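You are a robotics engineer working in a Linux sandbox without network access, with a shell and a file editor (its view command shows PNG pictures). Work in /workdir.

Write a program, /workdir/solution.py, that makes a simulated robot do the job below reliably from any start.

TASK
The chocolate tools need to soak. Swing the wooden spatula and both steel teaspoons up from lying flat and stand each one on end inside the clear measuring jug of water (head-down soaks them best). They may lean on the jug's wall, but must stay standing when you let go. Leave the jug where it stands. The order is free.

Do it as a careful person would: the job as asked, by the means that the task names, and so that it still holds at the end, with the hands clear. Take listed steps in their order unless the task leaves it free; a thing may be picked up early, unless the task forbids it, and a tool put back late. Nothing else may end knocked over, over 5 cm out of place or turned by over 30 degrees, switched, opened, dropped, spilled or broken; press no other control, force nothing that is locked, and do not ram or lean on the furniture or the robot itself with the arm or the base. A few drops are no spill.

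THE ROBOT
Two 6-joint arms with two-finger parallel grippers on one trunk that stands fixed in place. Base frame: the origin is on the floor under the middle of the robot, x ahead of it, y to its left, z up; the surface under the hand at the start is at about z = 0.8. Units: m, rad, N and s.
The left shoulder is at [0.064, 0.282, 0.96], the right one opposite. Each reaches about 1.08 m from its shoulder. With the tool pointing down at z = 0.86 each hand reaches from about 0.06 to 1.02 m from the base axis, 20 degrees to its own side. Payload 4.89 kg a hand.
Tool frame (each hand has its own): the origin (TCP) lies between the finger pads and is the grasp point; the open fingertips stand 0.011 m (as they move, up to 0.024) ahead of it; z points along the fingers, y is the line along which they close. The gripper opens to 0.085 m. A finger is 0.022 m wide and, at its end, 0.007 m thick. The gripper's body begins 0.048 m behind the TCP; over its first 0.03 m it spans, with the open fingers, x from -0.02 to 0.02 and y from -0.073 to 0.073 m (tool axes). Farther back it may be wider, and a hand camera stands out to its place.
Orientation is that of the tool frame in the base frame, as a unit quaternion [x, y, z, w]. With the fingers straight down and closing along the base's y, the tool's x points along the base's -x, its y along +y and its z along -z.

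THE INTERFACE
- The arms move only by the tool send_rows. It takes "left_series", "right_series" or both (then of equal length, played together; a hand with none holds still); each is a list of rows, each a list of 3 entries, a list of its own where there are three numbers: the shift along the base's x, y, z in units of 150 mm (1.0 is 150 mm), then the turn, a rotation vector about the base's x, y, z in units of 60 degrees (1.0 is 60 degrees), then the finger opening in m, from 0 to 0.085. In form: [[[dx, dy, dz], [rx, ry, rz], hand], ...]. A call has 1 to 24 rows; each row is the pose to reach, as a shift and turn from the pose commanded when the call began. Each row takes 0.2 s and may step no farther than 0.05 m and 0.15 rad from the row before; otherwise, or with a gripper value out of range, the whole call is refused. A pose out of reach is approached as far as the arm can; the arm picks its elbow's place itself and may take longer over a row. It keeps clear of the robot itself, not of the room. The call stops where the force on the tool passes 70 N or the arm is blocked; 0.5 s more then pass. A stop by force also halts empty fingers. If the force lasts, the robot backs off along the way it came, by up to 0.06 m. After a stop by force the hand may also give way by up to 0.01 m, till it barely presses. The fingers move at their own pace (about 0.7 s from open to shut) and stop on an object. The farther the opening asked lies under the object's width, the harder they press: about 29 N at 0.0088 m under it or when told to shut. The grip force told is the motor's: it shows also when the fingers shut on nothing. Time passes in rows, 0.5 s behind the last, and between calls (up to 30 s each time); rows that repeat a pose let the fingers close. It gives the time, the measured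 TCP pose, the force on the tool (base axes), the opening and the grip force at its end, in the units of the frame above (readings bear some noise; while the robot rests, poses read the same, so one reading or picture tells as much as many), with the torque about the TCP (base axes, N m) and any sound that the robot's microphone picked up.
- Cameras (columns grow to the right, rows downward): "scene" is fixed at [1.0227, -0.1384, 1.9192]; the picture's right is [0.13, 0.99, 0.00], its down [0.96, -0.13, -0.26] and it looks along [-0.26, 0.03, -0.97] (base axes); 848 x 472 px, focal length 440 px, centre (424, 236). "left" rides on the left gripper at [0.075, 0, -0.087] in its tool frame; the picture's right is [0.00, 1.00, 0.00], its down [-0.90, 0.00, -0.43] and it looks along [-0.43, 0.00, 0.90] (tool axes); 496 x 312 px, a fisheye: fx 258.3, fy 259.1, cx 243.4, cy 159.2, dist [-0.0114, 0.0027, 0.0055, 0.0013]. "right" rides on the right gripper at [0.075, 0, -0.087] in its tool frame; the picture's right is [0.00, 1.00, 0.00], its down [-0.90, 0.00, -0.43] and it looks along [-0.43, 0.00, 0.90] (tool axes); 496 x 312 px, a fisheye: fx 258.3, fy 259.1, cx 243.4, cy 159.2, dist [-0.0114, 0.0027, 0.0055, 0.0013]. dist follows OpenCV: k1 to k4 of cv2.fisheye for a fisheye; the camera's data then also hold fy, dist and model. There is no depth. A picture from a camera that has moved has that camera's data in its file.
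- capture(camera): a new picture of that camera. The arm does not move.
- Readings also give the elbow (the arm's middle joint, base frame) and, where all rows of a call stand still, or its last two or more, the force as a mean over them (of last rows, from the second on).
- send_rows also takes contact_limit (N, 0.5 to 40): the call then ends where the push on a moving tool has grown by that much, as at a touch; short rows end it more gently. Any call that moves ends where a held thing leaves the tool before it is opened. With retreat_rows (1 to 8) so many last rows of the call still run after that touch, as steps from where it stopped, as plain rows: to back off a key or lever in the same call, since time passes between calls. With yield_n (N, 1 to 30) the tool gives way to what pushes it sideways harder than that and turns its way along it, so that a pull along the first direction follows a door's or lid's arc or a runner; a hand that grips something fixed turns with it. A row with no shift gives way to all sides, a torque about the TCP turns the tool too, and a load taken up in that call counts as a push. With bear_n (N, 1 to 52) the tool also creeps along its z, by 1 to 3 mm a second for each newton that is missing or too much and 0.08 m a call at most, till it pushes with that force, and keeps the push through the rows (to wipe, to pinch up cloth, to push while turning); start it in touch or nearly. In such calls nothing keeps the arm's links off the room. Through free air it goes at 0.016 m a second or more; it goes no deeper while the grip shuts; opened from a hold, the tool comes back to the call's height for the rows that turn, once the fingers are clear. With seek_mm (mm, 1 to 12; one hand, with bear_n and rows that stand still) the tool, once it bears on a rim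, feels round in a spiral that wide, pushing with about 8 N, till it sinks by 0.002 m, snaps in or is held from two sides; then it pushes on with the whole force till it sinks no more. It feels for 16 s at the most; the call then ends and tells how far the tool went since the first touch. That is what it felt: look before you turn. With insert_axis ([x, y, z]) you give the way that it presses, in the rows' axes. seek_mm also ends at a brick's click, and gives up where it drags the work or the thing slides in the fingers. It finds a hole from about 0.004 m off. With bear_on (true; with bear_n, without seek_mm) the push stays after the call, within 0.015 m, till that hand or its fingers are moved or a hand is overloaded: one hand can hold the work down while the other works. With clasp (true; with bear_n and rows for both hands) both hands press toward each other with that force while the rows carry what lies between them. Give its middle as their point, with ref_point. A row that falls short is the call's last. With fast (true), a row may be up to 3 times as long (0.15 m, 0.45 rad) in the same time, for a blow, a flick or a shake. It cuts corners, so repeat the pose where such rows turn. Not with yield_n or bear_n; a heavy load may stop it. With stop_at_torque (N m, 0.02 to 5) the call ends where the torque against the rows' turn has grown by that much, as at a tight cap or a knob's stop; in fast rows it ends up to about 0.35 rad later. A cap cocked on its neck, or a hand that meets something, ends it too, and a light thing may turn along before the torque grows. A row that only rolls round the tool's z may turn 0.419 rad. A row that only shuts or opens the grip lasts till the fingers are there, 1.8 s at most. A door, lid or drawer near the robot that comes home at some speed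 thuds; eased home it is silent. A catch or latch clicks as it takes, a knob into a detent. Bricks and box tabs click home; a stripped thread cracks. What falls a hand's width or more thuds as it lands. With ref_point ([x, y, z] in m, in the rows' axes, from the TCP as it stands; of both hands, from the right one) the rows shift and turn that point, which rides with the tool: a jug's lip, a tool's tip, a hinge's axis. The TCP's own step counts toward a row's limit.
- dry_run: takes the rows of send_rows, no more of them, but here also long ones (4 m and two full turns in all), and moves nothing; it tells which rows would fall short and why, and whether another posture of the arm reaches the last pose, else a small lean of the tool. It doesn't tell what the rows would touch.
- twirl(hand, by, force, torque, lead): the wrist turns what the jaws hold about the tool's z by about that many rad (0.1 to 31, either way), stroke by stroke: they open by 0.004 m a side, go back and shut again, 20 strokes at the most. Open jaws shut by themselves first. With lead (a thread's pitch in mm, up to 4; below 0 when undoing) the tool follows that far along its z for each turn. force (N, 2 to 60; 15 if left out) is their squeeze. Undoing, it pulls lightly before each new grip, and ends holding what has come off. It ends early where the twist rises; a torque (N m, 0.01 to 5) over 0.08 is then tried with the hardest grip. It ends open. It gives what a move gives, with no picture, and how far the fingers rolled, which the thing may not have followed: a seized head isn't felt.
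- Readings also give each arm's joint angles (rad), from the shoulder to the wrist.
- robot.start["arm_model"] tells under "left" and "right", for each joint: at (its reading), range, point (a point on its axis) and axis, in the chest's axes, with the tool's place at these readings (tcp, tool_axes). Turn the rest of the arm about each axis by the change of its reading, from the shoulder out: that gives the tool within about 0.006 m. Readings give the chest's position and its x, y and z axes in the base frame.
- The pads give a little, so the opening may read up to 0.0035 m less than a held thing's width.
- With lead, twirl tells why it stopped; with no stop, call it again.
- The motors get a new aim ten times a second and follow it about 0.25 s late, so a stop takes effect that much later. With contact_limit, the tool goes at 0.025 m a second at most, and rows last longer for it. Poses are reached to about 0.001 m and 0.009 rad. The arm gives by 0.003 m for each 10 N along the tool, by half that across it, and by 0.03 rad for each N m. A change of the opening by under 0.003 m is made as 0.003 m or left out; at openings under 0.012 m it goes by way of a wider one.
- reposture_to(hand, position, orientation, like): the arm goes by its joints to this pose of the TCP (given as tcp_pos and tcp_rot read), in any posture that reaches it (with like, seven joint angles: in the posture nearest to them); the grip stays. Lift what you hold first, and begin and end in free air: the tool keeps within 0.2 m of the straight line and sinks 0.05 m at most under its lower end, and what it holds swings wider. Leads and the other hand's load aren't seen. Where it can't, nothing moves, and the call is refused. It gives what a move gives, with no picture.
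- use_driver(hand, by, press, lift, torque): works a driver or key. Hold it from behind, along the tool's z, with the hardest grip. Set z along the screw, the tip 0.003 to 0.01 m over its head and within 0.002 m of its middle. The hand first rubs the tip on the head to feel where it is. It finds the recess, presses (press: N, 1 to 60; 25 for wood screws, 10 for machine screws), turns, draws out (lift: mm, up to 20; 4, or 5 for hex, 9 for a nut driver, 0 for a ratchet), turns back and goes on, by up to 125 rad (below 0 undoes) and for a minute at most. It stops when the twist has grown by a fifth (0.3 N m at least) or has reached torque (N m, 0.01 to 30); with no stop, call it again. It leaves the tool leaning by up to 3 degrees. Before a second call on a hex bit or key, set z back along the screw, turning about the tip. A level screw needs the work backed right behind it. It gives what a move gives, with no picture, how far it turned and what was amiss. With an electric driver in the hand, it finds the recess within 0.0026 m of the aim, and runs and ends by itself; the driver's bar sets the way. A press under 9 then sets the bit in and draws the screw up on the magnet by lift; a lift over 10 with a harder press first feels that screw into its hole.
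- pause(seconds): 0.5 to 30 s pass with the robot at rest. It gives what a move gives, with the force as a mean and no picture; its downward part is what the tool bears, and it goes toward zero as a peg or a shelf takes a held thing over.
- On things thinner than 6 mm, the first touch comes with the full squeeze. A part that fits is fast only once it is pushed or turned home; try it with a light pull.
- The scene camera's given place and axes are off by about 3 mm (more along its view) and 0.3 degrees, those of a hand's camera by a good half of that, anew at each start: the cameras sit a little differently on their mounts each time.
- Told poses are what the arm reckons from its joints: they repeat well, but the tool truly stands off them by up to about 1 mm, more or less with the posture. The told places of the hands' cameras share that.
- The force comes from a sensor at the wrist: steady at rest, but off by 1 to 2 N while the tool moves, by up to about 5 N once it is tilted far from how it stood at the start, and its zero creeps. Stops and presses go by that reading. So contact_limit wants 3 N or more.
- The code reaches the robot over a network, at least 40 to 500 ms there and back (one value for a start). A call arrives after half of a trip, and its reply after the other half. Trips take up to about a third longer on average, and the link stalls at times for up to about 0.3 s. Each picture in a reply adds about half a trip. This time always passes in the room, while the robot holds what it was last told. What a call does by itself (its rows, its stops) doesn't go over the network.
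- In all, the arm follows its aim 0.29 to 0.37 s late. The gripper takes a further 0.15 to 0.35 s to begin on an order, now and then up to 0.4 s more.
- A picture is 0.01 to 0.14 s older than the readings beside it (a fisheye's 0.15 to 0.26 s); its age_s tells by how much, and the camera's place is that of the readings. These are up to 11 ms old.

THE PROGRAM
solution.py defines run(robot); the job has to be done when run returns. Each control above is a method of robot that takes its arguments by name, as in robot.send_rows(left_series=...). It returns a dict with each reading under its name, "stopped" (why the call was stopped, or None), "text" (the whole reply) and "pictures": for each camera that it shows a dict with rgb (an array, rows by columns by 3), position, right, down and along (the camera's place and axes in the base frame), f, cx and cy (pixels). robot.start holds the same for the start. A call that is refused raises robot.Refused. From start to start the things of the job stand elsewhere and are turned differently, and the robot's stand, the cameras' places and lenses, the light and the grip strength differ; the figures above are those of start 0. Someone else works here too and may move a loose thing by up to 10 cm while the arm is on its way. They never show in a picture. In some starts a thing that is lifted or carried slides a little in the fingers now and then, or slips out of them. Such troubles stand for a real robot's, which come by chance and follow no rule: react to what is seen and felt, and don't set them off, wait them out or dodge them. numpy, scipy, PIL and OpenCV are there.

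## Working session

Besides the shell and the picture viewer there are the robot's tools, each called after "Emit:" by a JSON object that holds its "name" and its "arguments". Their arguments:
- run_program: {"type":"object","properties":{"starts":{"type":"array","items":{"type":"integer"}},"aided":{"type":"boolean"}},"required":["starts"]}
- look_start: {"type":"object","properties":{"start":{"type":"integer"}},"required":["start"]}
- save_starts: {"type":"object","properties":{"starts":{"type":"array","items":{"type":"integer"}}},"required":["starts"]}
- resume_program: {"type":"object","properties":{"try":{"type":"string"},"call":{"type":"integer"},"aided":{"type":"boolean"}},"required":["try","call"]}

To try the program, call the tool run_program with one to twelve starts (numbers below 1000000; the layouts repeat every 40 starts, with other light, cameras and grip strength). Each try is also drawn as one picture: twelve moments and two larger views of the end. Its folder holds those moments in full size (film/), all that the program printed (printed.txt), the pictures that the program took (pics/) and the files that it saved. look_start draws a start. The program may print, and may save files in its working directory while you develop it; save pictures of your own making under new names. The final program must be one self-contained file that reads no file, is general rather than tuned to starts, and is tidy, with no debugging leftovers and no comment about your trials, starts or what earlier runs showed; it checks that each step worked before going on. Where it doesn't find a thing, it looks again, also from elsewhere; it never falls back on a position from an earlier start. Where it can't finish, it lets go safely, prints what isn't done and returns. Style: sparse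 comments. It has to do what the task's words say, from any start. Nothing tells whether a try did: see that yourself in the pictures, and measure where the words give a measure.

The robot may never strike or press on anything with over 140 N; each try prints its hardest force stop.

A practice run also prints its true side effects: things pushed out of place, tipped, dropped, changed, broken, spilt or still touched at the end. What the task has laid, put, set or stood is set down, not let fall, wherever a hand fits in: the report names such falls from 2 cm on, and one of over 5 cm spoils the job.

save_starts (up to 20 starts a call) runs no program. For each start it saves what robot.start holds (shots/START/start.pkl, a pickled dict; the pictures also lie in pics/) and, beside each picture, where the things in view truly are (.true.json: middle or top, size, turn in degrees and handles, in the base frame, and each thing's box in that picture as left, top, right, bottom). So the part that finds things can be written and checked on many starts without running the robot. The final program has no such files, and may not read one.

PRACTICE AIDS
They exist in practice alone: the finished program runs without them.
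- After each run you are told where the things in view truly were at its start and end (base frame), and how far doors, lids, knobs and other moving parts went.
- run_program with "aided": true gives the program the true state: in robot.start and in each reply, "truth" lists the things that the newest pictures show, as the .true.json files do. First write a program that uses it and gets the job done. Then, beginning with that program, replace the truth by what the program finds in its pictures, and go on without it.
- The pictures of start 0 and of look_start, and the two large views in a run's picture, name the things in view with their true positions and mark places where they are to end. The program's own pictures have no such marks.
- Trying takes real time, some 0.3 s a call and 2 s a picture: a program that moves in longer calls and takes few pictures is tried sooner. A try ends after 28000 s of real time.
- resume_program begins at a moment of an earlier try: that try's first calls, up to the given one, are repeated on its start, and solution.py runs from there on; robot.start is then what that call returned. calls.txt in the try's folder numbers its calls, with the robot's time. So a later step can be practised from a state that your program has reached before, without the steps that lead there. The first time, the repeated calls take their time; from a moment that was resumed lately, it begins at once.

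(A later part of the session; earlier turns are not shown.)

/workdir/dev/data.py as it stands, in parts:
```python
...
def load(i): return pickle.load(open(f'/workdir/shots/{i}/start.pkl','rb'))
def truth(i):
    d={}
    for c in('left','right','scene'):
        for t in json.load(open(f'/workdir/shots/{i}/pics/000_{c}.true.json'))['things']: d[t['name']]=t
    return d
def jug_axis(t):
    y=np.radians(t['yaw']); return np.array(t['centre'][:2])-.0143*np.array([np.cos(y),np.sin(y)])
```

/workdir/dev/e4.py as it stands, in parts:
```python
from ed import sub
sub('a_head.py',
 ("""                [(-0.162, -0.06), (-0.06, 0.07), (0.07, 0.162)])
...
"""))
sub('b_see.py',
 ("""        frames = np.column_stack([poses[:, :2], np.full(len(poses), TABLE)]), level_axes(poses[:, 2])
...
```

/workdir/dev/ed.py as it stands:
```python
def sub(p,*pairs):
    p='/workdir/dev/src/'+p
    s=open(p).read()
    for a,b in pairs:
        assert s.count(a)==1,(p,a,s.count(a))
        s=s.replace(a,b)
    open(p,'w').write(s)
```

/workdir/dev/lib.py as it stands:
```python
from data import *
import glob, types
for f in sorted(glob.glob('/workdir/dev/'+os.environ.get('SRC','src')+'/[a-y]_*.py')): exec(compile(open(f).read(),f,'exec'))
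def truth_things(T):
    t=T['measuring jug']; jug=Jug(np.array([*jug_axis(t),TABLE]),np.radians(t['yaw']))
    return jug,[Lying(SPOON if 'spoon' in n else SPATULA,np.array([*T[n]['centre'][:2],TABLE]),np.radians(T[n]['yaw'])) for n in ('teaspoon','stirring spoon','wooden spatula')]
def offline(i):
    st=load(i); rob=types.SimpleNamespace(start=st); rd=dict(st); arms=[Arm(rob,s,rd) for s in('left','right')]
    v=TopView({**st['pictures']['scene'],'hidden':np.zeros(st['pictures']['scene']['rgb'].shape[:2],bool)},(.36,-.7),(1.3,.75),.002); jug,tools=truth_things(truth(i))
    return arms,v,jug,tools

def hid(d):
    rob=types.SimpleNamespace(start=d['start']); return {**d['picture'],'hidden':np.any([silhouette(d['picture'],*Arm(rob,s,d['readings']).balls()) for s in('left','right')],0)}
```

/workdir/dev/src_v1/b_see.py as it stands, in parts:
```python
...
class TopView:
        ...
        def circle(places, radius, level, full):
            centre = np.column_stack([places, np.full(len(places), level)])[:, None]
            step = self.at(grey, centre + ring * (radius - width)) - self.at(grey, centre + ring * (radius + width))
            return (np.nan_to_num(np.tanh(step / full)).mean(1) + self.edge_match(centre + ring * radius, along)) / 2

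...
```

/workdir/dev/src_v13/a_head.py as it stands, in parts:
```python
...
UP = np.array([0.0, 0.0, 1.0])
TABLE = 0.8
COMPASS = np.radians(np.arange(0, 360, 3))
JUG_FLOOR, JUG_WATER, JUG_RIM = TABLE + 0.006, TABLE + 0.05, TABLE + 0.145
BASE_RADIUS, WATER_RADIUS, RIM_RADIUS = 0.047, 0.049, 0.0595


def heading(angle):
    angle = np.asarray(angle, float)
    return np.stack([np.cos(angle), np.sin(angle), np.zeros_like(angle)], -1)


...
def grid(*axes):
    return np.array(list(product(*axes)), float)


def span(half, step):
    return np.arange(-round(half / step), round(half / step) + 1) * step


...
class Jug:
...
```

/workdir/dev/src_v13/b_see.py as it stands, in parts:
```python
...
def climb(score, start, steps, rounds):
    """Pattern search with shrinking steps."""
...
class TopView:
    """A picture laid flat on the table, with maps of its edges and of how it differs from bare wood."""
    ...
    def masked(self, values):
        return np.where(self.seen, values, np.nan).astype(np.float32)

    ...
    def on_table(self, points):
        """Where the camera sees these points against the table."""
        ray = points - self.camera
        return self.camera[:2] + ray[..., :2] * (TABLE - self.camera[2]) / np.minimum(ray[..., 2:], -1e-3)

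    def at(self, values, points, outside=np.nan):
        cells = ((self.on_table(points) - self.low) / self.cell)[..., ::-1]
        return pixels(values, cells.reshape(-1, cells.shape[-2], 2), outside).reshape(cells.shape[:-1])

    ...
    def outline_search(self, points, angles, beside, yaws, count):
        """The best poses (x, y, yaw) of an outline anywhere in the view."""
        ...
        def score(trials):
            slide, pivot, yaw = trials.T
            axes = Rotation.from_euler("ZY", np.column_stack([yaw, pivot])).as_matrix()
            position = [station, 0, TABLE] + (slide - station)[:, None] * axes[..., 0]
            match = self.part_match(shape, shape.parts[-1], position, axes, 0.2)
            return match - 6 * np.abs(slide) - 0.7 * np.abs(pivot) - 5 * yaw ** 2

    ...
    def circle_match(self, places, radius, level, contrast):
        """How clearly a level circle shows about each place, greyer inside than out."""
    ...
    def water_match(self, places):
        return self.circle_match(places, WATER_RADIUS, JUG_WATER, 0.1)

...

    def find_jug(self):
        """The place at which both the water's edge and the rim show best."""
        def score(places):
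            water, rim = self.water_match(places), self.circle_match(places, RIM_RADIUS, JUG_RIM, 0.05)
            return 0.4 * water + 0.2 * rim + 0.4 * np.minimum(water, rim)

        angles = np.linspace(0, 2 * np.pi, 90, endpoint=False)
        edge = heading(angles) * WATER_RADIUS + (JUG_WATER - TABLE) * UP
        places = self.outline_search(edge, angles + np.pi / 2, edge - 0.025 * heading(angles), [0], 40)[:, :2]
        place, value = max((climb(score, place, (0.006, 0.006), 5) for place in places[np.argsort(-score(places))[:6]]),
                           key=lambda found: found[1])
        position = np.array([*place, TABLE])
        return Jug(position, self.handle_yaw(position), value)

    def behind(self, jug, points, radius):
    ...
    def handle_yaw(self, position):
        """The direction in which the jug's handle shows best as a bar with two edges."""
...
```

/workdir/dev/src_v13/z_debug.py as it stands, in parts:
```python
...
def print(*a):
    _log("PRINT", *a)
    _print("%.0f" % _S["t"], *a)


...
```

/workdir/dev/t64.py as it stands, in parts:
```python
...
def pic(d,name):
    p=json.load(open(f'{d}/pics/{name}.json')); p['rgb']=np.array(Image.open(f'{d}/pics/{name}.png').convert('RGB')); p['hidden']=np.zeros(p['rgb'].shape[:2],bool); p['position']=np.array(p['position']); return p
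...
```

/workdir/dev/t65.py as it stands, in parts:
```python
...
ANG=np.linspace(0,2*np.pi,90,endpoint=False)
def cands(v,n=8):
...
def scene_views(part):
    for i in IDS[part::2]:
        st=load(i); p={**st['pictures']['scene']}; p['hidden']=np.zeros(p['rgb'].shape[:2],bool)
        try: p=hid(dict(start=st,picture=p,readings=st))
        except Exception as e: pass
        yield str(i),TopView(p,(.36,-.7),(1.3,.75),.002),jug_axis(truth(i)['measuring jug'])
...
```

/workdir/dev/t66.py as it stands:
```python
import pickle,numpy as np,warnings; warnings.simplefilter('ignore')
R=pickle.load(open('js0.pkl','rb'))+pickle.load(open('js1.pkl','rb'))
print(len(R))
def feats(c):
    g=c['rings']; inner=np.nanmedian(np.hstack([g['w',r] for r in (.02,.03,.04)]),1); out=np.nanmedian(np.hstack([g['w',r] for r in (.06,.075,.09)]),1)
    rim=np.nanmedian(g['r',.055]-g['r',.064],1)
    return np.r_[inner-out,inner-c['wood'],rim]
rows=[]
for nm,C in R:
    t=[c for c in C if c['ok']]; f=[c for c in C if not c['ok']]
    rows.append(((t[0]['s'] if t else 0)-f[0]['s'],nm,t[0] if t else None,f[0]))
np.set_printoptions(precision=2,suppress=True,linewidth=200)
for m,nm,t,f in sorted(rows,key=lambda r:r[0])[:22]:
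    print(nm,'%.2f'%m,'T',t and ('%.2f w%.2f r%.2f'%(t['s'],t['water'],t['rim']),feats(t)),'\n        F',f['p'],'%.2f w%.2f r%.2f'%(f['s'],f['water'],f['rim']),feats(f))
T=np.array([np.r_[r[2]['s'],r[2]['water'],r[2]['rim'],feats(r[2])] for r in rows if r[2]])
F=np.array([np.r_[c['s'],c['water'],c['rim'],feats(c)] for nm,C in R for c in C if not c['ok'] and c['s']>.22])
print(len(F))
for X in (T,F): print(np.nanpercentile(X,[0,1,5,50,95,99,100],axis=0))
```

```bash
cd /workdir/dev; cat > t67.py <<'E'
# close views: true jug and false candidates
from t65 import *
import json
from t64 import pic
def close_views(part):
    fs=sorted(f for f in glob.glob('/workdir/runs/0*/c*.pkl') if f[14:17]>='017')
    for k,f in enumerate(fs):
        if k%2!=part: continue
        D=pickle.load(open(f,'rb'))
        if D['camera']=='scene' or 'J' not in D['truth']: continue
        J=D['truth']['J']
        if J['tilt']>3: continue
        t=jug_axis(J); look='look_at_jug' in D['tag']
        if not look and k%6>1: continue
        p=hid(D)
        if look: c=np.array([*t,.8]); h=.22
        else:
            a=np.array(p['along']); c=np.array(p['position'])+a*(p['position'][2]-.8)/max(-a[2],.6); h=.25
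        yield f[14:]+' '+D['tag'][-30:],TopView(p,c-h,c+h,.001),t,look
    if part==0:
        d='/workdir/runs/044_start406'
        for nm in '009 013 079 083 092 116 120 144 157 179 183 206 210 218 240'.split():
            c=np.array([.9,.33,.8]); yield '406/'+nm,TopView(pic(d,nm+'_left'),c-.22,c+.22,.001),np.array([.63,-.2]),False
if __name__=='__main__':
    R=[]
    for nm,v,t,look in close_views(int(sys.argv[1])):
        try: C=cands(v,6)
        except Exception as e: print(nm,e); continue
        for c in C: c['ok']=np.linalg.norm(c['p']-t)<.015; c['off']=np.linalg.norm(c['p']-t)
        R.append((nm,C,look))
    pickle.dump(R,open(f'jc{sys.argv[1]}.pkl','wb'))
E
export OMP_NUM_THREADS=1 OPENBLAS_NUM_THREADS=1; time (python t67.py 0 2>&1 | tail -3 & python t67.py 1 2>&1 | tail -3; wait)
cat > t68.py <<'E'
exec(open('t66.py').read().split('rows=[]')[0])
R=pickle.load(open('jc0.pkl','rb'))+pickle.load(open('jc1.pkl','rb')); print(len(R))
np.set_printoptions(precision=2,suppress=True,linewidth=200)
v=lambda c: np.r_[c['s'],c['water'],c['rim'],feats(c)]
T=[(nm,[c for c in C if c['ok']]) for nm,C,look in R if look]; print('none',[nm for nm,c in T if not c])
X=np.array([v(c[0]) for nm,c in T if c]); print(len(X)); print(np.nanpercentile(X,[0,1,5,50,95,99,100],axis=0))
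F=[(nm,c) for nm,C,look in R for c in C if c['off']>.06 and c['s']>.22]; X=np.array([v(c) for nm,c in F]); print(len(X)); print(np.nanpercentile(X,[0,1,5,50,95,99,100],axis=0))
for nm,c in sorted(F,key=lambda x:-x[1]['s'])[:25]: print(nm[:24],c['p'],v(c))
E
python t68.py
```

```text
260
1812
none []
1067
[[ 0.24  0.32  0.1  -0.39 -0.24 -0.06 -0.48 -0.21 -0.07 -0.17 -0.14 -0.03]
 [ 0.35  0.36  0.22 -0.28 -0.21 -0.05 -0.36 -0.18 -0.06 -0.15 -0.11 -0.03]
 [ 0.4   0.43  0.31 -0.23 -0.18 -0.05 -0.33 -0.15 -0.05 -0.14 -0.09 -0.02]
 [ 0.52  0.55  0.53 -0.14 -0.14 -0.03 -0.23 -0.12 -0.03 -0.07 -0.03 -0.01]
 [ 0.63  0.69  0.65 -0.07 -0.08 -0.01 -0.15 -0.03  0.03 -0.01  0.07  0.04]
 [ 0.67  0.73  0.69 -0.03 -0.04  0.07 -0.1   0.03  0.1   0.02  0.13  0.08]
 [ 0.71  0.77  0.73  0.01  0.02  0.11 -0.04  0.11  0.16  0.05  0.17  0.11]]
25
[[ 0.22  0.22  0.   -1.19 -0.22 -0.1  -1.46 -0.3  -0.08 -0.55 -0.03 -0.01]
 [ 0.22  0.22  0.01 -1.16 -0.21 -0.09 -1.41 -0.3  -0.07 -0.54 -0.02 -0.01]
 [ 0.22  0.23  0.03 -1.06 -0.18 -0.07 -1.25 -0.28 -0.06 -0.53 -0.02 -0.01]
 [ 0.24  0.33  0.18 -0.69 -0.05  0.01 -0.71  0.01  0.05 -0.08  0.    0.01]
 [ 0.31  0.53  0.3   0.09  0.18  0.12  0.02  0.21  0.14  0.    0.04  0.02]
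 [ 0.31  0.62  0.3   0.26  0.22  0.14  0.13  0.22  0.14  0.01  0.04  0.03]
 [ 0.32  0.65  0.3   0.28  0.24  0.15  0.13  0.22  0.14  0.02  0.04  0.04]]
032_start12/c017.pkl put [ 0.51 -0.13] [ 0.32  0.35  0.29 -0.93 -0.17 -0.01 -1.1  -0.15 -0.   -0.36 -0.01  0.  ]
406/013 [0.88 0.34] [ 0.31  0.36  0.28 -0.31 -0.05  0.07 -0.39  0.02  0.14 -0.04  0.02  0.01]
406/183 [0.88 0.34] [ 0.31  0.32  0.3  -0.48  0.02  0.05 -0.56  0.08  0.08 -0.05  0.01  0.01]
406/120 [0.88 0.34] [ 0.3   0.31  0.3  -0.41 -0.05  0.03 -0.49  0.01  0.06 -0.04  0.    0.01]
406/009 [0.88 0.34] [ 0.28  0.29  0.28 -0.33  0.1   0.08 -0.41  0.17  0.12 -0.01 -0.03  0.01]
406/240 [0.87 0.34] [ 0.27  0.27  0.28 -0.67  0.08  0.05 -0.72  0.14  0.07 -0.06 -0.01  0.02]
406/116 [0.87 0.34] [ 0.27  0.27  0.27 -0.67  0.09  0.06 -0.72  0.15  0.07 -0.08 -0.01  0.02]
021_start122/c032.pkl ho [0.51 0.2 ] [ 0.26  0.65  0.   -1.   -0.06 -0.02 -1.25 -0.11 -0.01  0.02 -0.01 -0.01]
406/009 [0.86 0.34] [ 0.26  0.31  0.22 -0.7   0.18  0.13 -0.7   0.22  0.13 -0.04 -0.01  0.  ]
406/179 [0.87 0.34] [ 0.25  0.25  0.25 -0.66  0.07  0.03 -0.71  0.13  0.05 -0.05 -0.02  0.01]
022_start138/c024.pkl pu [ 0.5  -0.02] [ 0.25  0.35  0.18 -1.07 -0.15 -0.03 -1.24 -0.18 -0.03 -0.54  0.   -0.01]
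034_start285/c022.pkl pu [ 0.75 -0.11] [ 0.25  0.42  0.13 -0.69  0.18  0.1  -0.65  0.22  0.11  0.    0.01  0.01]
033_start61/c015.pkl put [ 0.5  -0.02] [ 0.24  0.36  0.16 -1.01 -0.11 -0.02 -1.12 -0.21 -0.01 -0.55  0.01  0.  ]
041_start372/c019.pkl pu [ 0.49 -0.12] [ 0.24  0.33  0.18 -0.71 -0.15 -0.03 -0.74 -0.3  -0.03 -0.47  0.04  0.04]
026_start168/c007.pkl _f [1.02 0.29] [ 0.24  0.52  0.05  0.28 -0.16 -0.1   0.13 -0.13 -0.08 -0.12  0.02  0.  ]
029_start248/c003.pkl _f [1.02 0.28] [ 0.23  0.53  0.03  0.19 -0.22 -0.08  0.13 -0.19 -0.07 -0.15  0.04  0.01]
021_start124/c037.pkl ho [0.52 0.05] [ 0.23  0.53  0.03 -1.19 -0.01 -0.01 -1.46 -0.09 -0.   -0.05  0.01  0.01]
406/183 [0.89 0.48] [ 0.23  0.25  0.22 -0.33 -0.02  0.01 -0.53  0.07  0.09 -0.14 -0.01 -0.  ]
032_start12/c014.pkl put [0.5  0.04] [ 0.23  0.34  0.15 -1.02 -0.16 -0.01 -1.21 -0.13 -0.01 -0.44  0.02 -0.01]
037_start325/c020.pkl pu [ 0.76 -0.11] [ 0.23  0.35  0.15 -0.69  0.24  0.15 -0.43  0.2   0.09 -0.01  0.02  0.01]
041_start372/c022.pkl pu [0.5  0.05] [ 0.23  0.31  0.17 -0.79 -0.18 -0.03 -0.79 -0.3  -0.02 -0.5   0.03  0.02]
034_start298/c026.pkl pu [ 0.49 -0.18] [ 0.23  0.31  0.17 -0.8  -0.14 -0.03 -1.11 -0.08  0.01 -0.5   0.02  0.01]
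037_start332/c016.pkl pu [ 0.5  -0.12] [ 0.22  0.34  0.15 -0.92 -0.16 -0.02 -1.04 -0.21 -0.02 -0.51  0.   -0.  ]
406/013 [0.89 0.48] [ 0.22  0.22  0.22 -0.28 -0.01  0.02 -0.46  0.08  0.14 -0.1   0.    0.01]
031_start81/c013.pkl tak [0.95 0.34] [ 0.22  0.22  0.24 -0.48  0.08  0.01 -0.7   0.19  0.11 -0.05 -0.   -0.01]
real	4m5.465s
user	7m40.444s
sys	0m7.983s
```

```bash
cd /workdir/dev; cat > t69.py <<'E'
import pickle,numpy as np,warnings,itertools; warnings.simplefilter('ignore')
np.set_printoptions(precision=2,suppress=True,linewidth=200)
S=pickle.load(open('js0.pkl','rb'))+pickle.load(open('js1.pkl','rb'))
Cl=pickle.load(open('jc0.pkl','rb'))+pickle.load(open('jc1.pkl','rb'))
def pen(c,wi,wo,ri,ro,low,high,k):
    g=c['rings']; e=0
    for a,b in ((g['w',wi],g['w',wo]),(g['r',ri],g['r',ro])):
        s=np.median(np.nan_to_num(a-b),-1); e+=np.abs(s-np.clip(s,low,high)).sum()
    return k*e
for (wi,wo),(ri,ro),(low,high),k in itertools.product(((.03,.06),(.04,.06),(.045,.054),(.03,.075)),((.055,.064),(.05,.07)),(((-.3,-.22,-.07),(.02,.15,.1)),((-.25,-.2,-.06),(.0,.1,.08))),(1,)):
    f=lambda c:c['s']-pen(c,wi,wo,ri,ro,low,high,k)
    m=[];T=[];F=[]
    for nm,C in S:
        t=max([f(c) for c in C if c['ok']],default=None); fl=max(f(c) for c in C if not c['ok']); F.append(fl)
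        if t is not None: m.append(t-fl);T.append(t)
    Tc=[max(f(c) for c in C if c['ok']) for nm,C,look in Cl if look]; Fc=[f(c) for nm,C,look in Cl for c in C if c['off']>.06]
    print(wi,wo,ri,ro,low,'| margin',np.sort(m)[:4],'T',np.sort(T)[:3],'F',np.sort(F)[-4:],'| close T',np.sort(Tc)[[0,1,2,10]],'F',np.sort(Fc)[-4:])
E
python t69.py
cat > t70.py <<'E'
from t65 import *
st=load(406); p=hid(dict(start=st,picture=st['pictures']['scene'],readings=st)); v=TopView(p,(.36,-.7),(1.3,.75),.002); t=jug_axis(truth(406)['measuring jug'])
edge = heading(ANG) * WATER_RADIUS + (JUG_WATER - TABLE) * UP
P=v.outline_search(edge, ANG + np.pi / 2, edge - 0.025 * heading(ANG), [0], 40)[:, :2]
d=np.linalg.norm(P-t,axis=1); print(t,d.argmin(),P[d.argmin()],d.min())
w,r=v.water_match(P),v.circle_match(P,RIM_RADIUS,JUG_RIM,.05); s=.4*w+.2*r+.4*np.minimum(w,r); print(s.round(2),s[d.argmin()],w[d.argmin()],r[d.argmin()])
print([(c['p'].round(3),round(c['s'],2)) for c in cands(v)])
im=cv2.resize(v.rgb[70:220,180:340],None,fx=5,fy=5,interpolation=cv2.INTER_CUBIC)
for rad,z in ((WATER_RADIUS,JUG_WATER),(RIM_RADIUS,JUG_RIM)):
    for q in (v.on_table(np.array([*t,z])+rad*heading(ANG[::3]))-v.low)/v.cell: cv2.circle(im,(int((q[1]-180+.5)*5),int((q[0]-70+.5)*5)),1,(255,0,0),-1)
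cv2.imwrite('z.png',im[...,::-1])
E
python t70.py
```

```text
0.03 0.06 0.055 0.064 (-0.3, -0.22, -0.07) | margin [0.15 0.16 0.18 0.19] T [0.33 0.39 0.41] F [0.33 0.33 0.35 0.35] | close T [0.24 0.3  0.32 0.34] F [0.28 0.3  0.31 0.31]
0.03 0.06 0.055 0.064 (-0.25, -0.2, -0.06) | margin [0.13 0.16 0.16 0.18] T [0.3  0.33 0.39] F [0.32 0.33 0.35 0.35] | close T [0.24 0.28 0.29 0.34] F [0.28 0.3  0.31 0.31]
0.03 0.06 0.05 0.07 (-0.3, -0.22, -0.07) | margin [0.15 0.16 0.18 0.21] T [0.33 0.41 0.42] F [0.33 0.33 0.4  0.42] | close T [0.24 0.3  0.31 0.34] F [0.28 0.3  0.31 0.31]
0.03 0.06 0.05 0.07 (-0.25, -0.2, -0.06) | margin [0.16 0.16 0.16 0.18] T [0.33 0.35 0.38] F [0.3  0.32 0.37 0.37] | close T [0.24 0.24 0.26 0.34] F [0.28 0.3  0.31 0.31]
0.04 0.06 0.055 0.064 (-0.3, -0.22, -0.07) | margin [0.11 0.13 0.14 0.15] T [0.33 0.39 0.41] F [0.35 0.36 0.36 0.37] | close T [0.24 0.3  0.32 0.34] F [0.28 0.3  0.31 0.31]
0.04 0.06 0.055 0.064 (-0.25, -0.2, -0.06) | margin [0.13 0.13 0.13 0.14] T [0.3  0.33 0.41] F [0.35 0.35 0.36 0.37] | close T [0.24 0.28 0.29 0.34] F [0.28 0.3  0.31 0.31]
0.04 0.06 0.05 0.07 (-0.3, -0.22, -0.07) | margin [0.1  0.11 0.13 0.18] T [0.33 0.41 0.42] F [0.35 0.36 0.38 0.42] | close T [0.24 0.3  0.31 0.34] F [0.28 0.3  0.31 0.31]
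0.04 0.06 0.05 0.07 (-0.25, -0.2, -0.06) | margin [0.13 0.13 0.14 0.17] T [0.33 0.36 0.38] F [0.33 0.33 0.36 0.37] | close T [0.24 0.24 0.26 0.34] F [0.28 0.3  0.31 0.31]
0.045 0.054 0.055 0.064 (-0.3, -0.22, -0.07) | margin [0.06 0.08 0.13 0.15] T [0.33 0.41 0.41] F [0.36 0.36 0.37 0.37] | close T [0.24 0.3  0.32 0.34] F [0.3  0.31 0.31 0.32]
0.045 0.054 0.055 0.064 (-0.25, -0.2, -0.06) | margin [0.06 0.13 0.13 0.15] T [0.32 0.33 0.41] F [0.36 0.36 0.37 0.37] | close T [0.24 0.29 0.29 0.34] F [0.3  0.31 0.31 0.32]
0.045 0.054 0.05 0.07 (-0.3, -0.22, -0.07) | margin [-0.    0.06  0.13  0.18] T [0.33 0.41 0.42] F [0.35 0.35 0.36 0.42] | close T [0.24 0.3  0.31 0.34] F [0.3  0.31 0.31 0.32]
0.045 0.054 0.05 0.07 (-0.25, -0.2, -0.06) | margin [0.02 0.06 0.13 0.17] T [0.33 0.36 0.4 ] F [0.32 0.33 0.36 0.4 ] | close T [0.24 0.24 0.26 0.33] F [0.3  0.31 0.31 0.32]
0.03 0.075 0.055 0.064 (-0.3, -0.22, -0.07) | margin [0.15 0.15 0.15 0.16] T [0.33 0.41 0.41] F [0.35 0.35 0.35 0.35] | close T [0.24 0.3  0.31 0.34] F [0.28 0.3  0.3  0.31]
0.03 0.075 0.055 0.064 (-0.25, -0.2, -0.06) | margin [0.13 0.15 0.15 0.15] T [0.32 0.33 0.4 ] F [0.33 0.34 0.34 0.35] | close T [0.24 0.24 0.27 0.34] F [0.24 0.25 0.25 0.27]
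0.03 0.075 0.05 0.07 (-0.3, -0.22, -0.07) | margin [0.15 0.15 0.16 0.18] T [0.33 0.41 0.42] F [0.33 0.36 0.4  0.42] | close T [0.24 0.3  0.3  0.34] F [0.28 0.3  0.3  0.31]
0.03 0.075 0.05 0.07 (-0.25, -0.2, -0.06) | margin [0.15 0.15 0.16 0.16] T [0.33 0.36 0.39] F [0.32 0.36 0.36 0.37] | close T [0.23 0.24 0.24 0.34] F [0.24 0.25 0.25 0.27]
[ 0.63411319 -0.18199928] 1 [ 0.64972066 -0.17159873] 0.01875538877879788
[ 0.27  0.23  0.22  0.09  0.18 -0.01  0.06  0.11  0.07  0.27  0.1   0.01
  0.01  0.04  0.04  0.07  0.01  0.01  0.2   0.07  0.05  0.1   0.16  0.11
  0.08  0.02 -0.01  0.02  0.03  0.09  0.09  0.01  0.09  0.02  0.04  0.08
  0.01  0.1  -0.03  0.07] 0.23391519182532713 0.4049877298143054 0.11986683316600827
[(array([0.939, 0.318]), np.float64(0.5)), (array([0.881, 0.327]), np.float64(0.27)), (array([ 1.125, -0.421]), np.float64(0.26)), (array([ 0.649, -0.174]), np.float64(0.25)), (array([0.416, 0.067]), np.float64(0.21)), (array([0.89 , 0.027]), np.float64(0.2)), (array([1.065, 0.027]), np.float64(0.18)), (array([1.011, 0.027]), np.float64(0.17))]
```

View /workdir/dev/z.png

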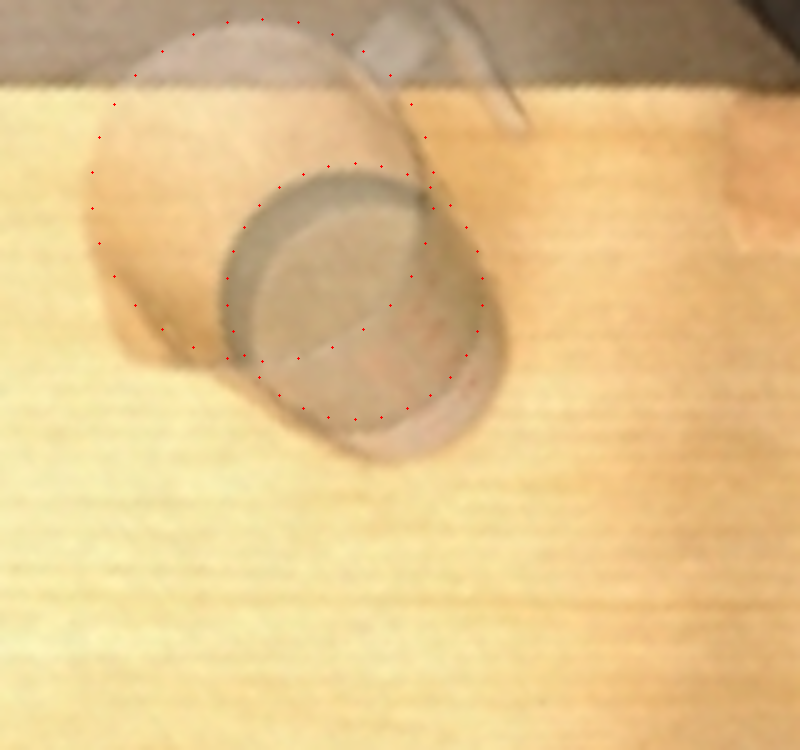

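```bash
cd /workdir/dev; python - <<'E'
from ed import sub
sub('b_see.py',
('''    def find_jug(self):
        """The place at which both the water's edge and the rim show best."""
''','''    def opacity(self, places):
        """How far the change of colour across the water's edge and the rim exceeds a clear jug's slight shade."""
        steps = []
        for level, *radii in ((JUG_WATER, 0.03, 0.06), (JUG_RIM, 0.055, 0.064)):
            centre = np.column_stack([places, np.full(len(places), level)])[:, None]
            inner, outer = (np.stack([self.at(self.masked(c), centre + radius * heading(COMPASS))
                                      for c in self.colour], -1) for radius in radii)
            steps.append(np.median(np.nan_to_num(inner - outer), 1))
        return np.abs(steps - np.clip(steps, *JUG_SHADE)).sum((0, 2))

    def find_jug(self):
        """The place at which both the water's edge and the rim of something clear show best."""
'''),
('''        place, value = max((climb(score, place, (0.006, 0.006), 5) for place in places[np.argsort(-score(places))[:6]]),
                           key=lambda found: found[1])
        position = np.array([*place, TABLE])
        return Jug(position, self.handle_yaw(position), value)
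''','''        places = places[np.argsort(self.opacity(places) - score(places))[:8]]
        places = np.array([climb(score, trials[score(trials).argmax()], (0.003, 0.003), 4)[0]
                           for trials in places[:, None] + grid(span(0.021, 0.003), span(0.021, 0.003))])
        values = score(places) - self.opacity(places)
        position = np.array([*places[values.argmax()], TABLE])
        return Jug(position, self.handle_yaw(position), values.max())
'''))
sub('a_head.py',('''RIM_RADIUS = 0.047, 0.049, 0.0595
''','''RIM_RADIUS = 0.047, 0.049, 0.0595
JUG_SHADE = (-0.3, -0.22, -0.07), (0.02, 0.15, 0.1)
'''))
E
cat > t71.py <<'E'
# new jug finder: every candidate's value, on scenes and close views
from t67 import *
import inspect,time
src=open('/workdir/dev/src/b_see.py').read()
body=src[src.index('    def find_jug(self)'):src.index('        position = np.array([*places[values.argmax()]')]+'        return places,values\n'
import textwrap; exec(textwrap.dedent(body).replace('find_jug','all_jugs'))
R=[]
part=int(sys.argv[1])
for nm,v,t in scene_views(part):
    t0=time.time(); P,V=all_jugs(v); R.append(('scene',nm,P,V,t,time.time()-t0))
if len(sys.argv)<3:
  for nm,v,t,look in close_views(part):
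    t0=time.time(); P,V=all_jugs(v); R.append(('look' if look else 'other',nm,P,V,t,time.time()-t0))
pickle.dump(R,open(f'jn{part}.pkl','wb'))
E
cat > t72.py <<'E'
import pickle,numpy as np
np.set_printoptions(precision=3,suppress=True,linewidth=200)
R=pickle.load(open('jn0.pkl','rb'))+pickle.load(open('jn1.pkl','rb'))
for kind in ('scene','look','other'):
    X=[r for r in R if r[0]==kind]
    if not X: continue
    rows=[]
    for k,nm,P,V,t,dt in X:
        off=np.linalg.norm(P-t,axis=1); ok=off<.015
        rows.append((V[ok].max() if ok.any() else 0,V[off>.03].max() if (off>.03).any() else 0,off[V.argmax()],nm,P[off>.03][V[off>.03].argmax()] if (off>.03).any() else None))
    print('==',kind,len(X),'time',np.mean([r[5] for r in X]).round(2))
    if kind!='other':
        print('err',np.percentile([r[2] for r in rows],[50,90,99,100]))
        print('margin',[(round(r[0]-r[1],2),r[3]) for r in sorted(rows,key=lambda r:r[0]-r[1])[:6]])
        print('true',[(round(r[0],2),r[3]) for r in sorted(rows,key=lambda r:r[0])[:8]])
    if kind=='look':
        f=sorted(r[0] for r in rows if 'find_jug' in r[3]); print('first looks',len(f),np.array(f[:10]))
    print('false',[(round(r[1],2),r[3][:22],r[4]) for r in sorted(rows,key=lambda r:-r[1])[:8]])
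E
export OMP_NUM_THREADS=1 OPENBLAS_NUM_THREADS=1; time (python t71.py 0 2>&1 | tail -3 & python t71.py 1 2>&1 | tail -3; wait); python t72.py | sed 's/np.float64//g'
```

```text
== scene 260 time 0.19
err [0.005 0.009 0.013 0.014]
margin [((0.08), '406'), ((0.17), '223'), ((0.21), '1090'), ((0.22), '96'), ((0.22), '1002'), ((0.22), '1085')]
true [((0.35), '406'), ((0.39), '96'), ((0.41), '1090'), ((0.42), '1093'), ((0.42), '1085'), ((0.45), '1027'), ((0.45), '223'), ((0.46), '1013')]
false [((0.35), '1092', array([ 1.11 , -0.363])), ((0.35), '135', array([ 1.126, -0.425])), ((0.32), '1023', array([ 1.181, -0.423])), ((0.32), '1055', array([ 1.118, -0.423])), ((0.31), '1103', array([ 1.176, -0.418])), ((0.3), '1022', array([ 1.122, -0.421])), ((0.3), '1061', array([0.867, 0.514])), ((0.3), '3', array([0.914, 0.532]))]
== look 1067 time 0.13
err [0.002 0.004 0.005 0.007]
margin [((0.11), '026_start173/c070.pkl forced_next/put_in/look_at_jug'), ((0.16), '033_start60/c018.pkl put_in/look_at_jug'), ((0.16), '022_start133/c011.pkl put_in/look_at_jug'), ((0.16), '026_start163/c021.pkl next/put_in/let_go/look_at_jug'), ((0.17), '026_start163/c052.pkl forced_next/put_in/look_at_jug'), ((0.18), '026_start173/c044.pkl ext/survey/recount/look_at_jug')]
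true [((0.24), '026_start173/c070.pkl forced_next/put_in/look_at_jug'), ((0.3), '026_start163/c021.pkl next/put_in/let_go/look_at_jug'), ((0.32), '041_start70/c020.pkl put_in/look_at_jug'), ((0.32), '026_start163/c052.pkl forced_next/put_in/look_at_jug'), ((0.33), '026_start163/c002.pkl xt/survey/find_jug/look_at_jug'), ((0.33), '026_start173/c044.pkl ext/survey/recount/look_at_jug'), ((0.34), '021_start122/c002.pkl survey/find_jug/look_at_jug'), ((0.34), '033_start60/c013.pkl put_in/look_at_jug')]
first looks 156 [0.331 0.336 0.361 0.37  0.403 0.418 0.424 0.438 0.441 0.442]
false [((0.25), '032_start12/c017.pkl p', array([ 0.647, -0.088])), ((0.22), '020_start95/c016.pkl p', array([ 0.678, -0.115])), ((0.21), '018_start44/c011.pkl p', array([ 0.504, -0.007])), ((0.21), '018_start43/c032.pkl p', array([ 0.745, -0.254])), ((0.21), '020_start91/c092.pkl s', array([ 0.554, -0.005])), ((0.21), '041_start372/c022.pkl ', array([0.473, 0.052])), ((0.21), '020_start91/c125.pkl s', array([ 0.554, -0.006])), ((0.2), '042_start295/c015.pkl ', array([ 0.471, -0.213]))]
== other 745 time 0.13
false [((0.31), '406/013', array([0.88, 0.34])), ((0.31), '406/183', array([0.881, 0.337])), ((0.3), '406/120', array([0.88 , 0.338])), ((0.28), '406/009', array([0.878, 0.343])), ((0.27), '406/240', array([0.873, 0.337])), ((0.27), '406/116', array([0.873, 0.339])), ((0.25), '406/179', array([0.874, 0.338])), ((0.22), '406/206', array([0.878, 0.324]))]
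real	3m20.088s
user	6m18.615s
sys	0m5.887s
```

```bash
cd /workdir/dev; cat > t73.py <<'E'
# features at the new finder's candidates
from t67 import *
part=int(sys.argv[1]); N={r[1]:r for r in pickle.load(open(f'jn{part}.pkl','rb'))}
def describe(v,P,t):
    out=[]
    for p in P:
        if any(np.linalg.norm(p-q['p'])<.004 for q in out): continue
        ring=lambda r,z: np.array([*p,z])+r*heading(ANG); M=[v.masked(c) for c in v.colour]
        col=lambda pts: np.array([v.at(c,pts[None])[0] for c in M])
        rings={('w',r):col(ring(r,JUG_WATER)) for r in (.02,.03,.04,.06,.075,.09)}
        rings.update({('r',r):col(ring(r,JUG_RIM)) for r in (.055,.064)})
        out.append(dict(p=p,off=np.linalg.norm(p-t),water=v.water_match(p[None])[0],rim=v.circle_match(p[None], RIM_RADIUS, JUG_RIM, 0.05)[0],rings=rings))
    return out
R=[('scene',nm,describe(v,N[nm][2],t)) for nm,v,t in scene_views(part)]
R+=[('look' if look else 'other',nm,describe(v,N[nm][2],t)) for nm,v,t,look in close_views(part)]
if part==0:
    src=open('/workdir/dev/src/b_see.py').read(); import textwrap
    exec(textwrap.dedent(src[src.index('    def find_jug(self)'):src.index('        position = np.array([*places[values.argmax()]')]+'        return places,values\n').replace('find_jug','all_jugs'))
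    d='/workdir/runs/044_start406'; names=sorted((f[:-4] for f in os.listdir(d+'/pics') if f.endswith('png')),key=lambda s:int(s.split('_')[0]))
    for nm in names[-45:]:
        p=pic(d,nm); t=np.array([.635,-.324])
        if 'scene' in nm: v=TopView(p,(.36,-.7),(1.3,.75),.002); R.append(('scene','406/'+nm,describe(v,all_jugs(v)[0],t)))
        elif np.linalg.norm(p['position'][:2]-t)<.2:
            c=np.array([*t,.8]); v=TopView(p,c-.22,c+.22,.001); R.append(('x','406/'+nm,describe(v,all_jugs(v)[0],t)))
pickle.dump(R,open(f'jf{part}.pkl','wb'))
E
export OMP_NUM_THREADS=1 OPENBLAS_NUM_THREADS=1; time (python t73.py 0 2>&1 | tail -3 & python t73.py 1 2>&1 | tail -3; wait)
cat > t74.py <<'E'
import pickle,numpy as np,itertools
np.set_printoptions(precision=2,suppress=True,linewidth=220)
R=pickle.load(open('jf0.pkl','rb'))+pickle.load(open('jf1.pkl','rb'))
A=[(k,nm,c) for k,nm,C in R for c in C]; idx=np.array([i for i,(k,nm,C) in enumerate(R) for c in C]); kind=np.array([r[0] for r in R])
W=np.array([c['water'] for k,n,c in A]); Rm=np.array([c['rim'] for k,n,c in A]); off=np.array([c['off'] for k,n,c in A])
med=lambda a,b: np.array([np.median(np.nan_to_num(c['rings'][a]-c['rings'][b]),-1) for k,n,c in A])
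SW={o:med(('w',.03),('w',o)) for o in (.06,.075)}; SR=med(('r',.055),('r',.064))
ex=lambda s,lo,hi: np.abs(s-np.clip(s,lo,hi)).sum(1)
def ev(V):
    T=np.zeros(len(R)); F=np.zeros(len(R)); np.maximum.at(T,idx[off<.015],V[off<.015]); np.maximum.at(F,idx[off>.03],V[off>.03])
    s=kind=='scene'; l=kind=='look'
    return 'scene margin %s T %s F %s | look T %s margin %s | F %s'%(np.sort((T-F)[s])[:3],np.sort(T[s])[:3],np.sort(F[s])[-2:],np.sort(T[l])[[0,1,10]],np.sort((T-F)[l])[:2],np.sort(F[~s])[-3:]),T,F
if __name__=='__main__':
  for w in ((.4,.2,.4),(.6,.2,.2),(.7,.3,0),(.5,.2,.3)):
    for o,lo,hi,k in ((.06,(-.3,-.22,-.07),(.02,.15,.1),1),(.06,(-.25,-.22,-.07),(0,-.05,.04),1),(.075,(-.25,-.22,-.07),(0,-.05,.04),1),(.075,(-.3,-.22,-.07),(-.04,-.08,0),1),(.06,(-.25,-.2,-.06),(-.04,-.08,0),1),(.06,(-.25,-.2,-.06),(-.04,-.08,0),.6)):
        V=w[0]*W+w[1]*Rm+w[2]*np.minimum(W,Rm)-k*ex(SW[o],lo,hi)-ex(SR,(-.3,-.15,-.07),(.02,.15,.1))
        print(w,o,hi,k,ev(V)[0])
E
python t74.py
```

```text
(0.4, 0.2, 0.4) 0.06 (0.02, 0.15, 0.1) 1 scene margin [-0.02  0.    0.01] T [0.25 0.27 0.27] F [0.35 0.35] | look T [0.24 0.3  0.34] margin [0.11 0.16] | F [0.3  0.31 0.31]
(0.4, 0.2, 0.4) 0.06 (0, -0.05, 0.04) 1 scene margin [0.01 0.01 0.01] T [0.25 0.27 0.27] F [0.3 0.3] | look T [0.24 0.25 0.34] margin [0.13 0.15] | F [0.29 0.3  0.31]
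(0.4, 0.2, 0.4) 0.075 (0, -0.05, 0.04) 1 scene margin [0.01 0.01 0.02] T [0.25 0.26 0.26] F [0.3 0.3] | look T [0.2  0.21 0.33] margin [0.09 0.14] | F [0.22 0.25 0.25]
(0.4, 0.2, 0.4) 0.075 (-0.04, -0.08, 0) 1 scene margin [-0.05 -0.02 -0.01] T [0.2 0.2 0.2] F [0.28 0.3 ] | look T [0.13 0.14 0.29] margin [0.09 0.12] | F [0.24 0.24 0.25]
(0.4, 0.2, 0.4) 0.06 (-0.04, -0.08, 0) 1 scene margin [0.   0.01 0.02] T [0.24 0.25 0.25] F [0.28 0.29] | look T [0.19 0.2  0.33] margin [0.14 0.15] | F [0.26 0.27 0.28]
(0.4, 0.2, 0.4) 0.06 (-0.04, -0.08, 0) 0.6 scene margin [0.   0.01 0.02] T [0.25 0.25 0.26] F [0.29 0.29] | look T [0.23 0.23 0.34] margin [0.15 0.15] | F [0.28 0.29 0.29]
(0.6, 0.2, 0.2) 0.06 (0.02, 0.15, 0.1) 1 scene margin [0.03 0.04 0.05] T [0.31 0.32 0.32] F [0.35 0.35] | look T [0.26 0.32 0.36] margin [0.08 0.11] | F [0.3  0.31 0.33]
(0.6, 0.2, 0.2) 0.06 (0, -0.05, 0.04) 1 scene margin [0.04 0.05 0.06] T [0.31 0.32 0.32] F [0.31 0.32] | look T [0.26 0.32 0.35] margin [0.16 0.17] | F [0.29 0.31 0.32]
(0.6, 0.2, 0.2) 0.075 (0, -0.05, 0.04) 1 scene margin [0.05 0.05 0.06] T [0.31 0.31 0.31] F [0.3  0.32] | look T [0.26 0.29 0.35] margin [0.13 0.14] | F [0.26 0.26 0.28]
(0.6, 0.2, 0.2) 0.075 (-0.04, -0.08, 0) 1 scene margin [0.   0.   0.02] T [0.25 0.25 0.25] F [0.3  0.31] | look T [0.21 0.22 0.33] margin [0.12 0.15] | F [0.24 0.25 0.26]
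(0.6, 0.2, 0.2) 0.06 (-0.04, -0.08, 0) 1 scene margin [0.04 0.06 0.06] T [0.3  0.3  0.31] F [0.3  0.31] | look T [0.24 0.26 0.35] margin [0.15 0.17] | F [0.26 0.29 0.29]
(0.6, 0.2, 0.2) 0.06 (-0.04, -0.08, 0) 0.6 scene margin [0.04 0.06 0.06] T [0.3  0.31 0.31] F [0.3  0.31] | look T [0.26 0.28 0.35] margin [0.14 0.14] | F [0.28 0.3  0.3 ]
(0.7, 0.3, 0) 0.06 (0.02, 0.15, 0.1) 1 scene margin [0.06 0.06 0.07] T [0.34 0.34 0.34] F [0.35 0.35] | look T [0.28 0.32 0.37] margin [0.04 0.07] | F [0.34 0.35 0.35]
(0.7, 0.3, 0) 0.06 (0, -0.05, 0.04) 1 scene margin [0.06 0.07 0.09] T [0.34 0.34 0.34] F [0.32 0.34] | look T [0.28 0.32 0.37] margin [0.12 0.14] | F [0.3  0.32 0.33]
(0.7, 0.3, 0) 0.075 (0, -0.05, 0.04) 1 scene margin [0.05 0.07 0.09] T [0.34 0.34 0.34] F [0.32 0.34] | look T [0.28 0.31 0.35] margin [0.09 0.11] | F [0.3  0.31 0.33]
(0.7, 0.3, 0) 0.075 (-0.04, -0.08, 0) 1 scene margin [-0.    0.03  0.04] T [0.28 0.28 0.28] F [0.3  0.33] | look T [0.22 0.26 0.35] margin [0.1  0.11] | F [0.27 0.28 0.28]
(0.7, 0.3, 0) 0.06 (-0.04, -0.08, 0) 1 scene margin [0.06 0.08 0.08] T [0.33 0.33 0.33] F [0.3  0.32] | look T [0.25 0.27 0.35] margin [0.13 0.15] | F [0.27 0.29 0.3 ]
(0.7, 0.3, 0) 0.06 (-0.04, -0.08, 0) 0.6 scene margin [0.06 0.08 0.09] T [0.33 0.33 0.34] F [0.31 0.33] | look T [0.27 0.3  0.36] margin [0.1  0.12] | F [0.3  0.3  0.31]
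(0.5, 0.2, 0.3) 0.06 (0.02, 0.15, 0.1) 1 scene margin [0.01 0.03 0.03] T [0.28 0.29 0.29] F [0.35 0.35] | look T [0.25 0.32 0.35] margin [0.12 0.13] | F [0.3  0.31 0.32]
(0.5, 0.2, 0.3) 0.06 (0, -0.05, 0.04) 1 scene margin [0.03 0.03 0.04] T [0.28 0.29 0.29] F [0.3  0.31] | look T [0.25 0.29 0.35] margin [0.16 0.17] | F [0.29 0.31 0.31]
(0.5, 0.2, 0.3) 0.075 (0, -0.05, 0.04) 1 scene margin [0.03 0.03 0.04] T [0.28 0.29 0.29] F [0.3  0.31] | look T [0.25 0.25 0.34] margin [0.13 0.16] | F [0.23 0.25 0.26]
(0.5, 0.2, 0.3) 0.075 (-0.04, -0.08, 0) 1 scene margin [-0.02 -0.    0.  ] T [0.22 0.22 0.23] F [0.3 0.3] | look T [0.18 0.19 0.32] margin [0.13 0.14] | F [0.24 0.25 0.25]
(0.5, 0.2, 0.3) 0.06 (-0.04, -0.08, 0) 1 scene margin [0.02 0.03 0.04] T [0.27 0.27 0.28] F [0.29 0.3 ] | look T [0.23 0.23 0.34] margin [0.16 0.17] | F [0.26 0.28 0.28]
(0.5, 0.2, 0.3) 0.06 (-0.04, -0.08, 0) 0.6 scene margin [0.02 0.04 0.04] T [0.27 0.28 0.28] F [0.3 0.3] | look T [0.25 0.27 0.35] margin [0.16 0.16] | F [0.28 0.29 0.29]
real	1m14.043s
user	2m12.014s
sys	0m6.214s
```

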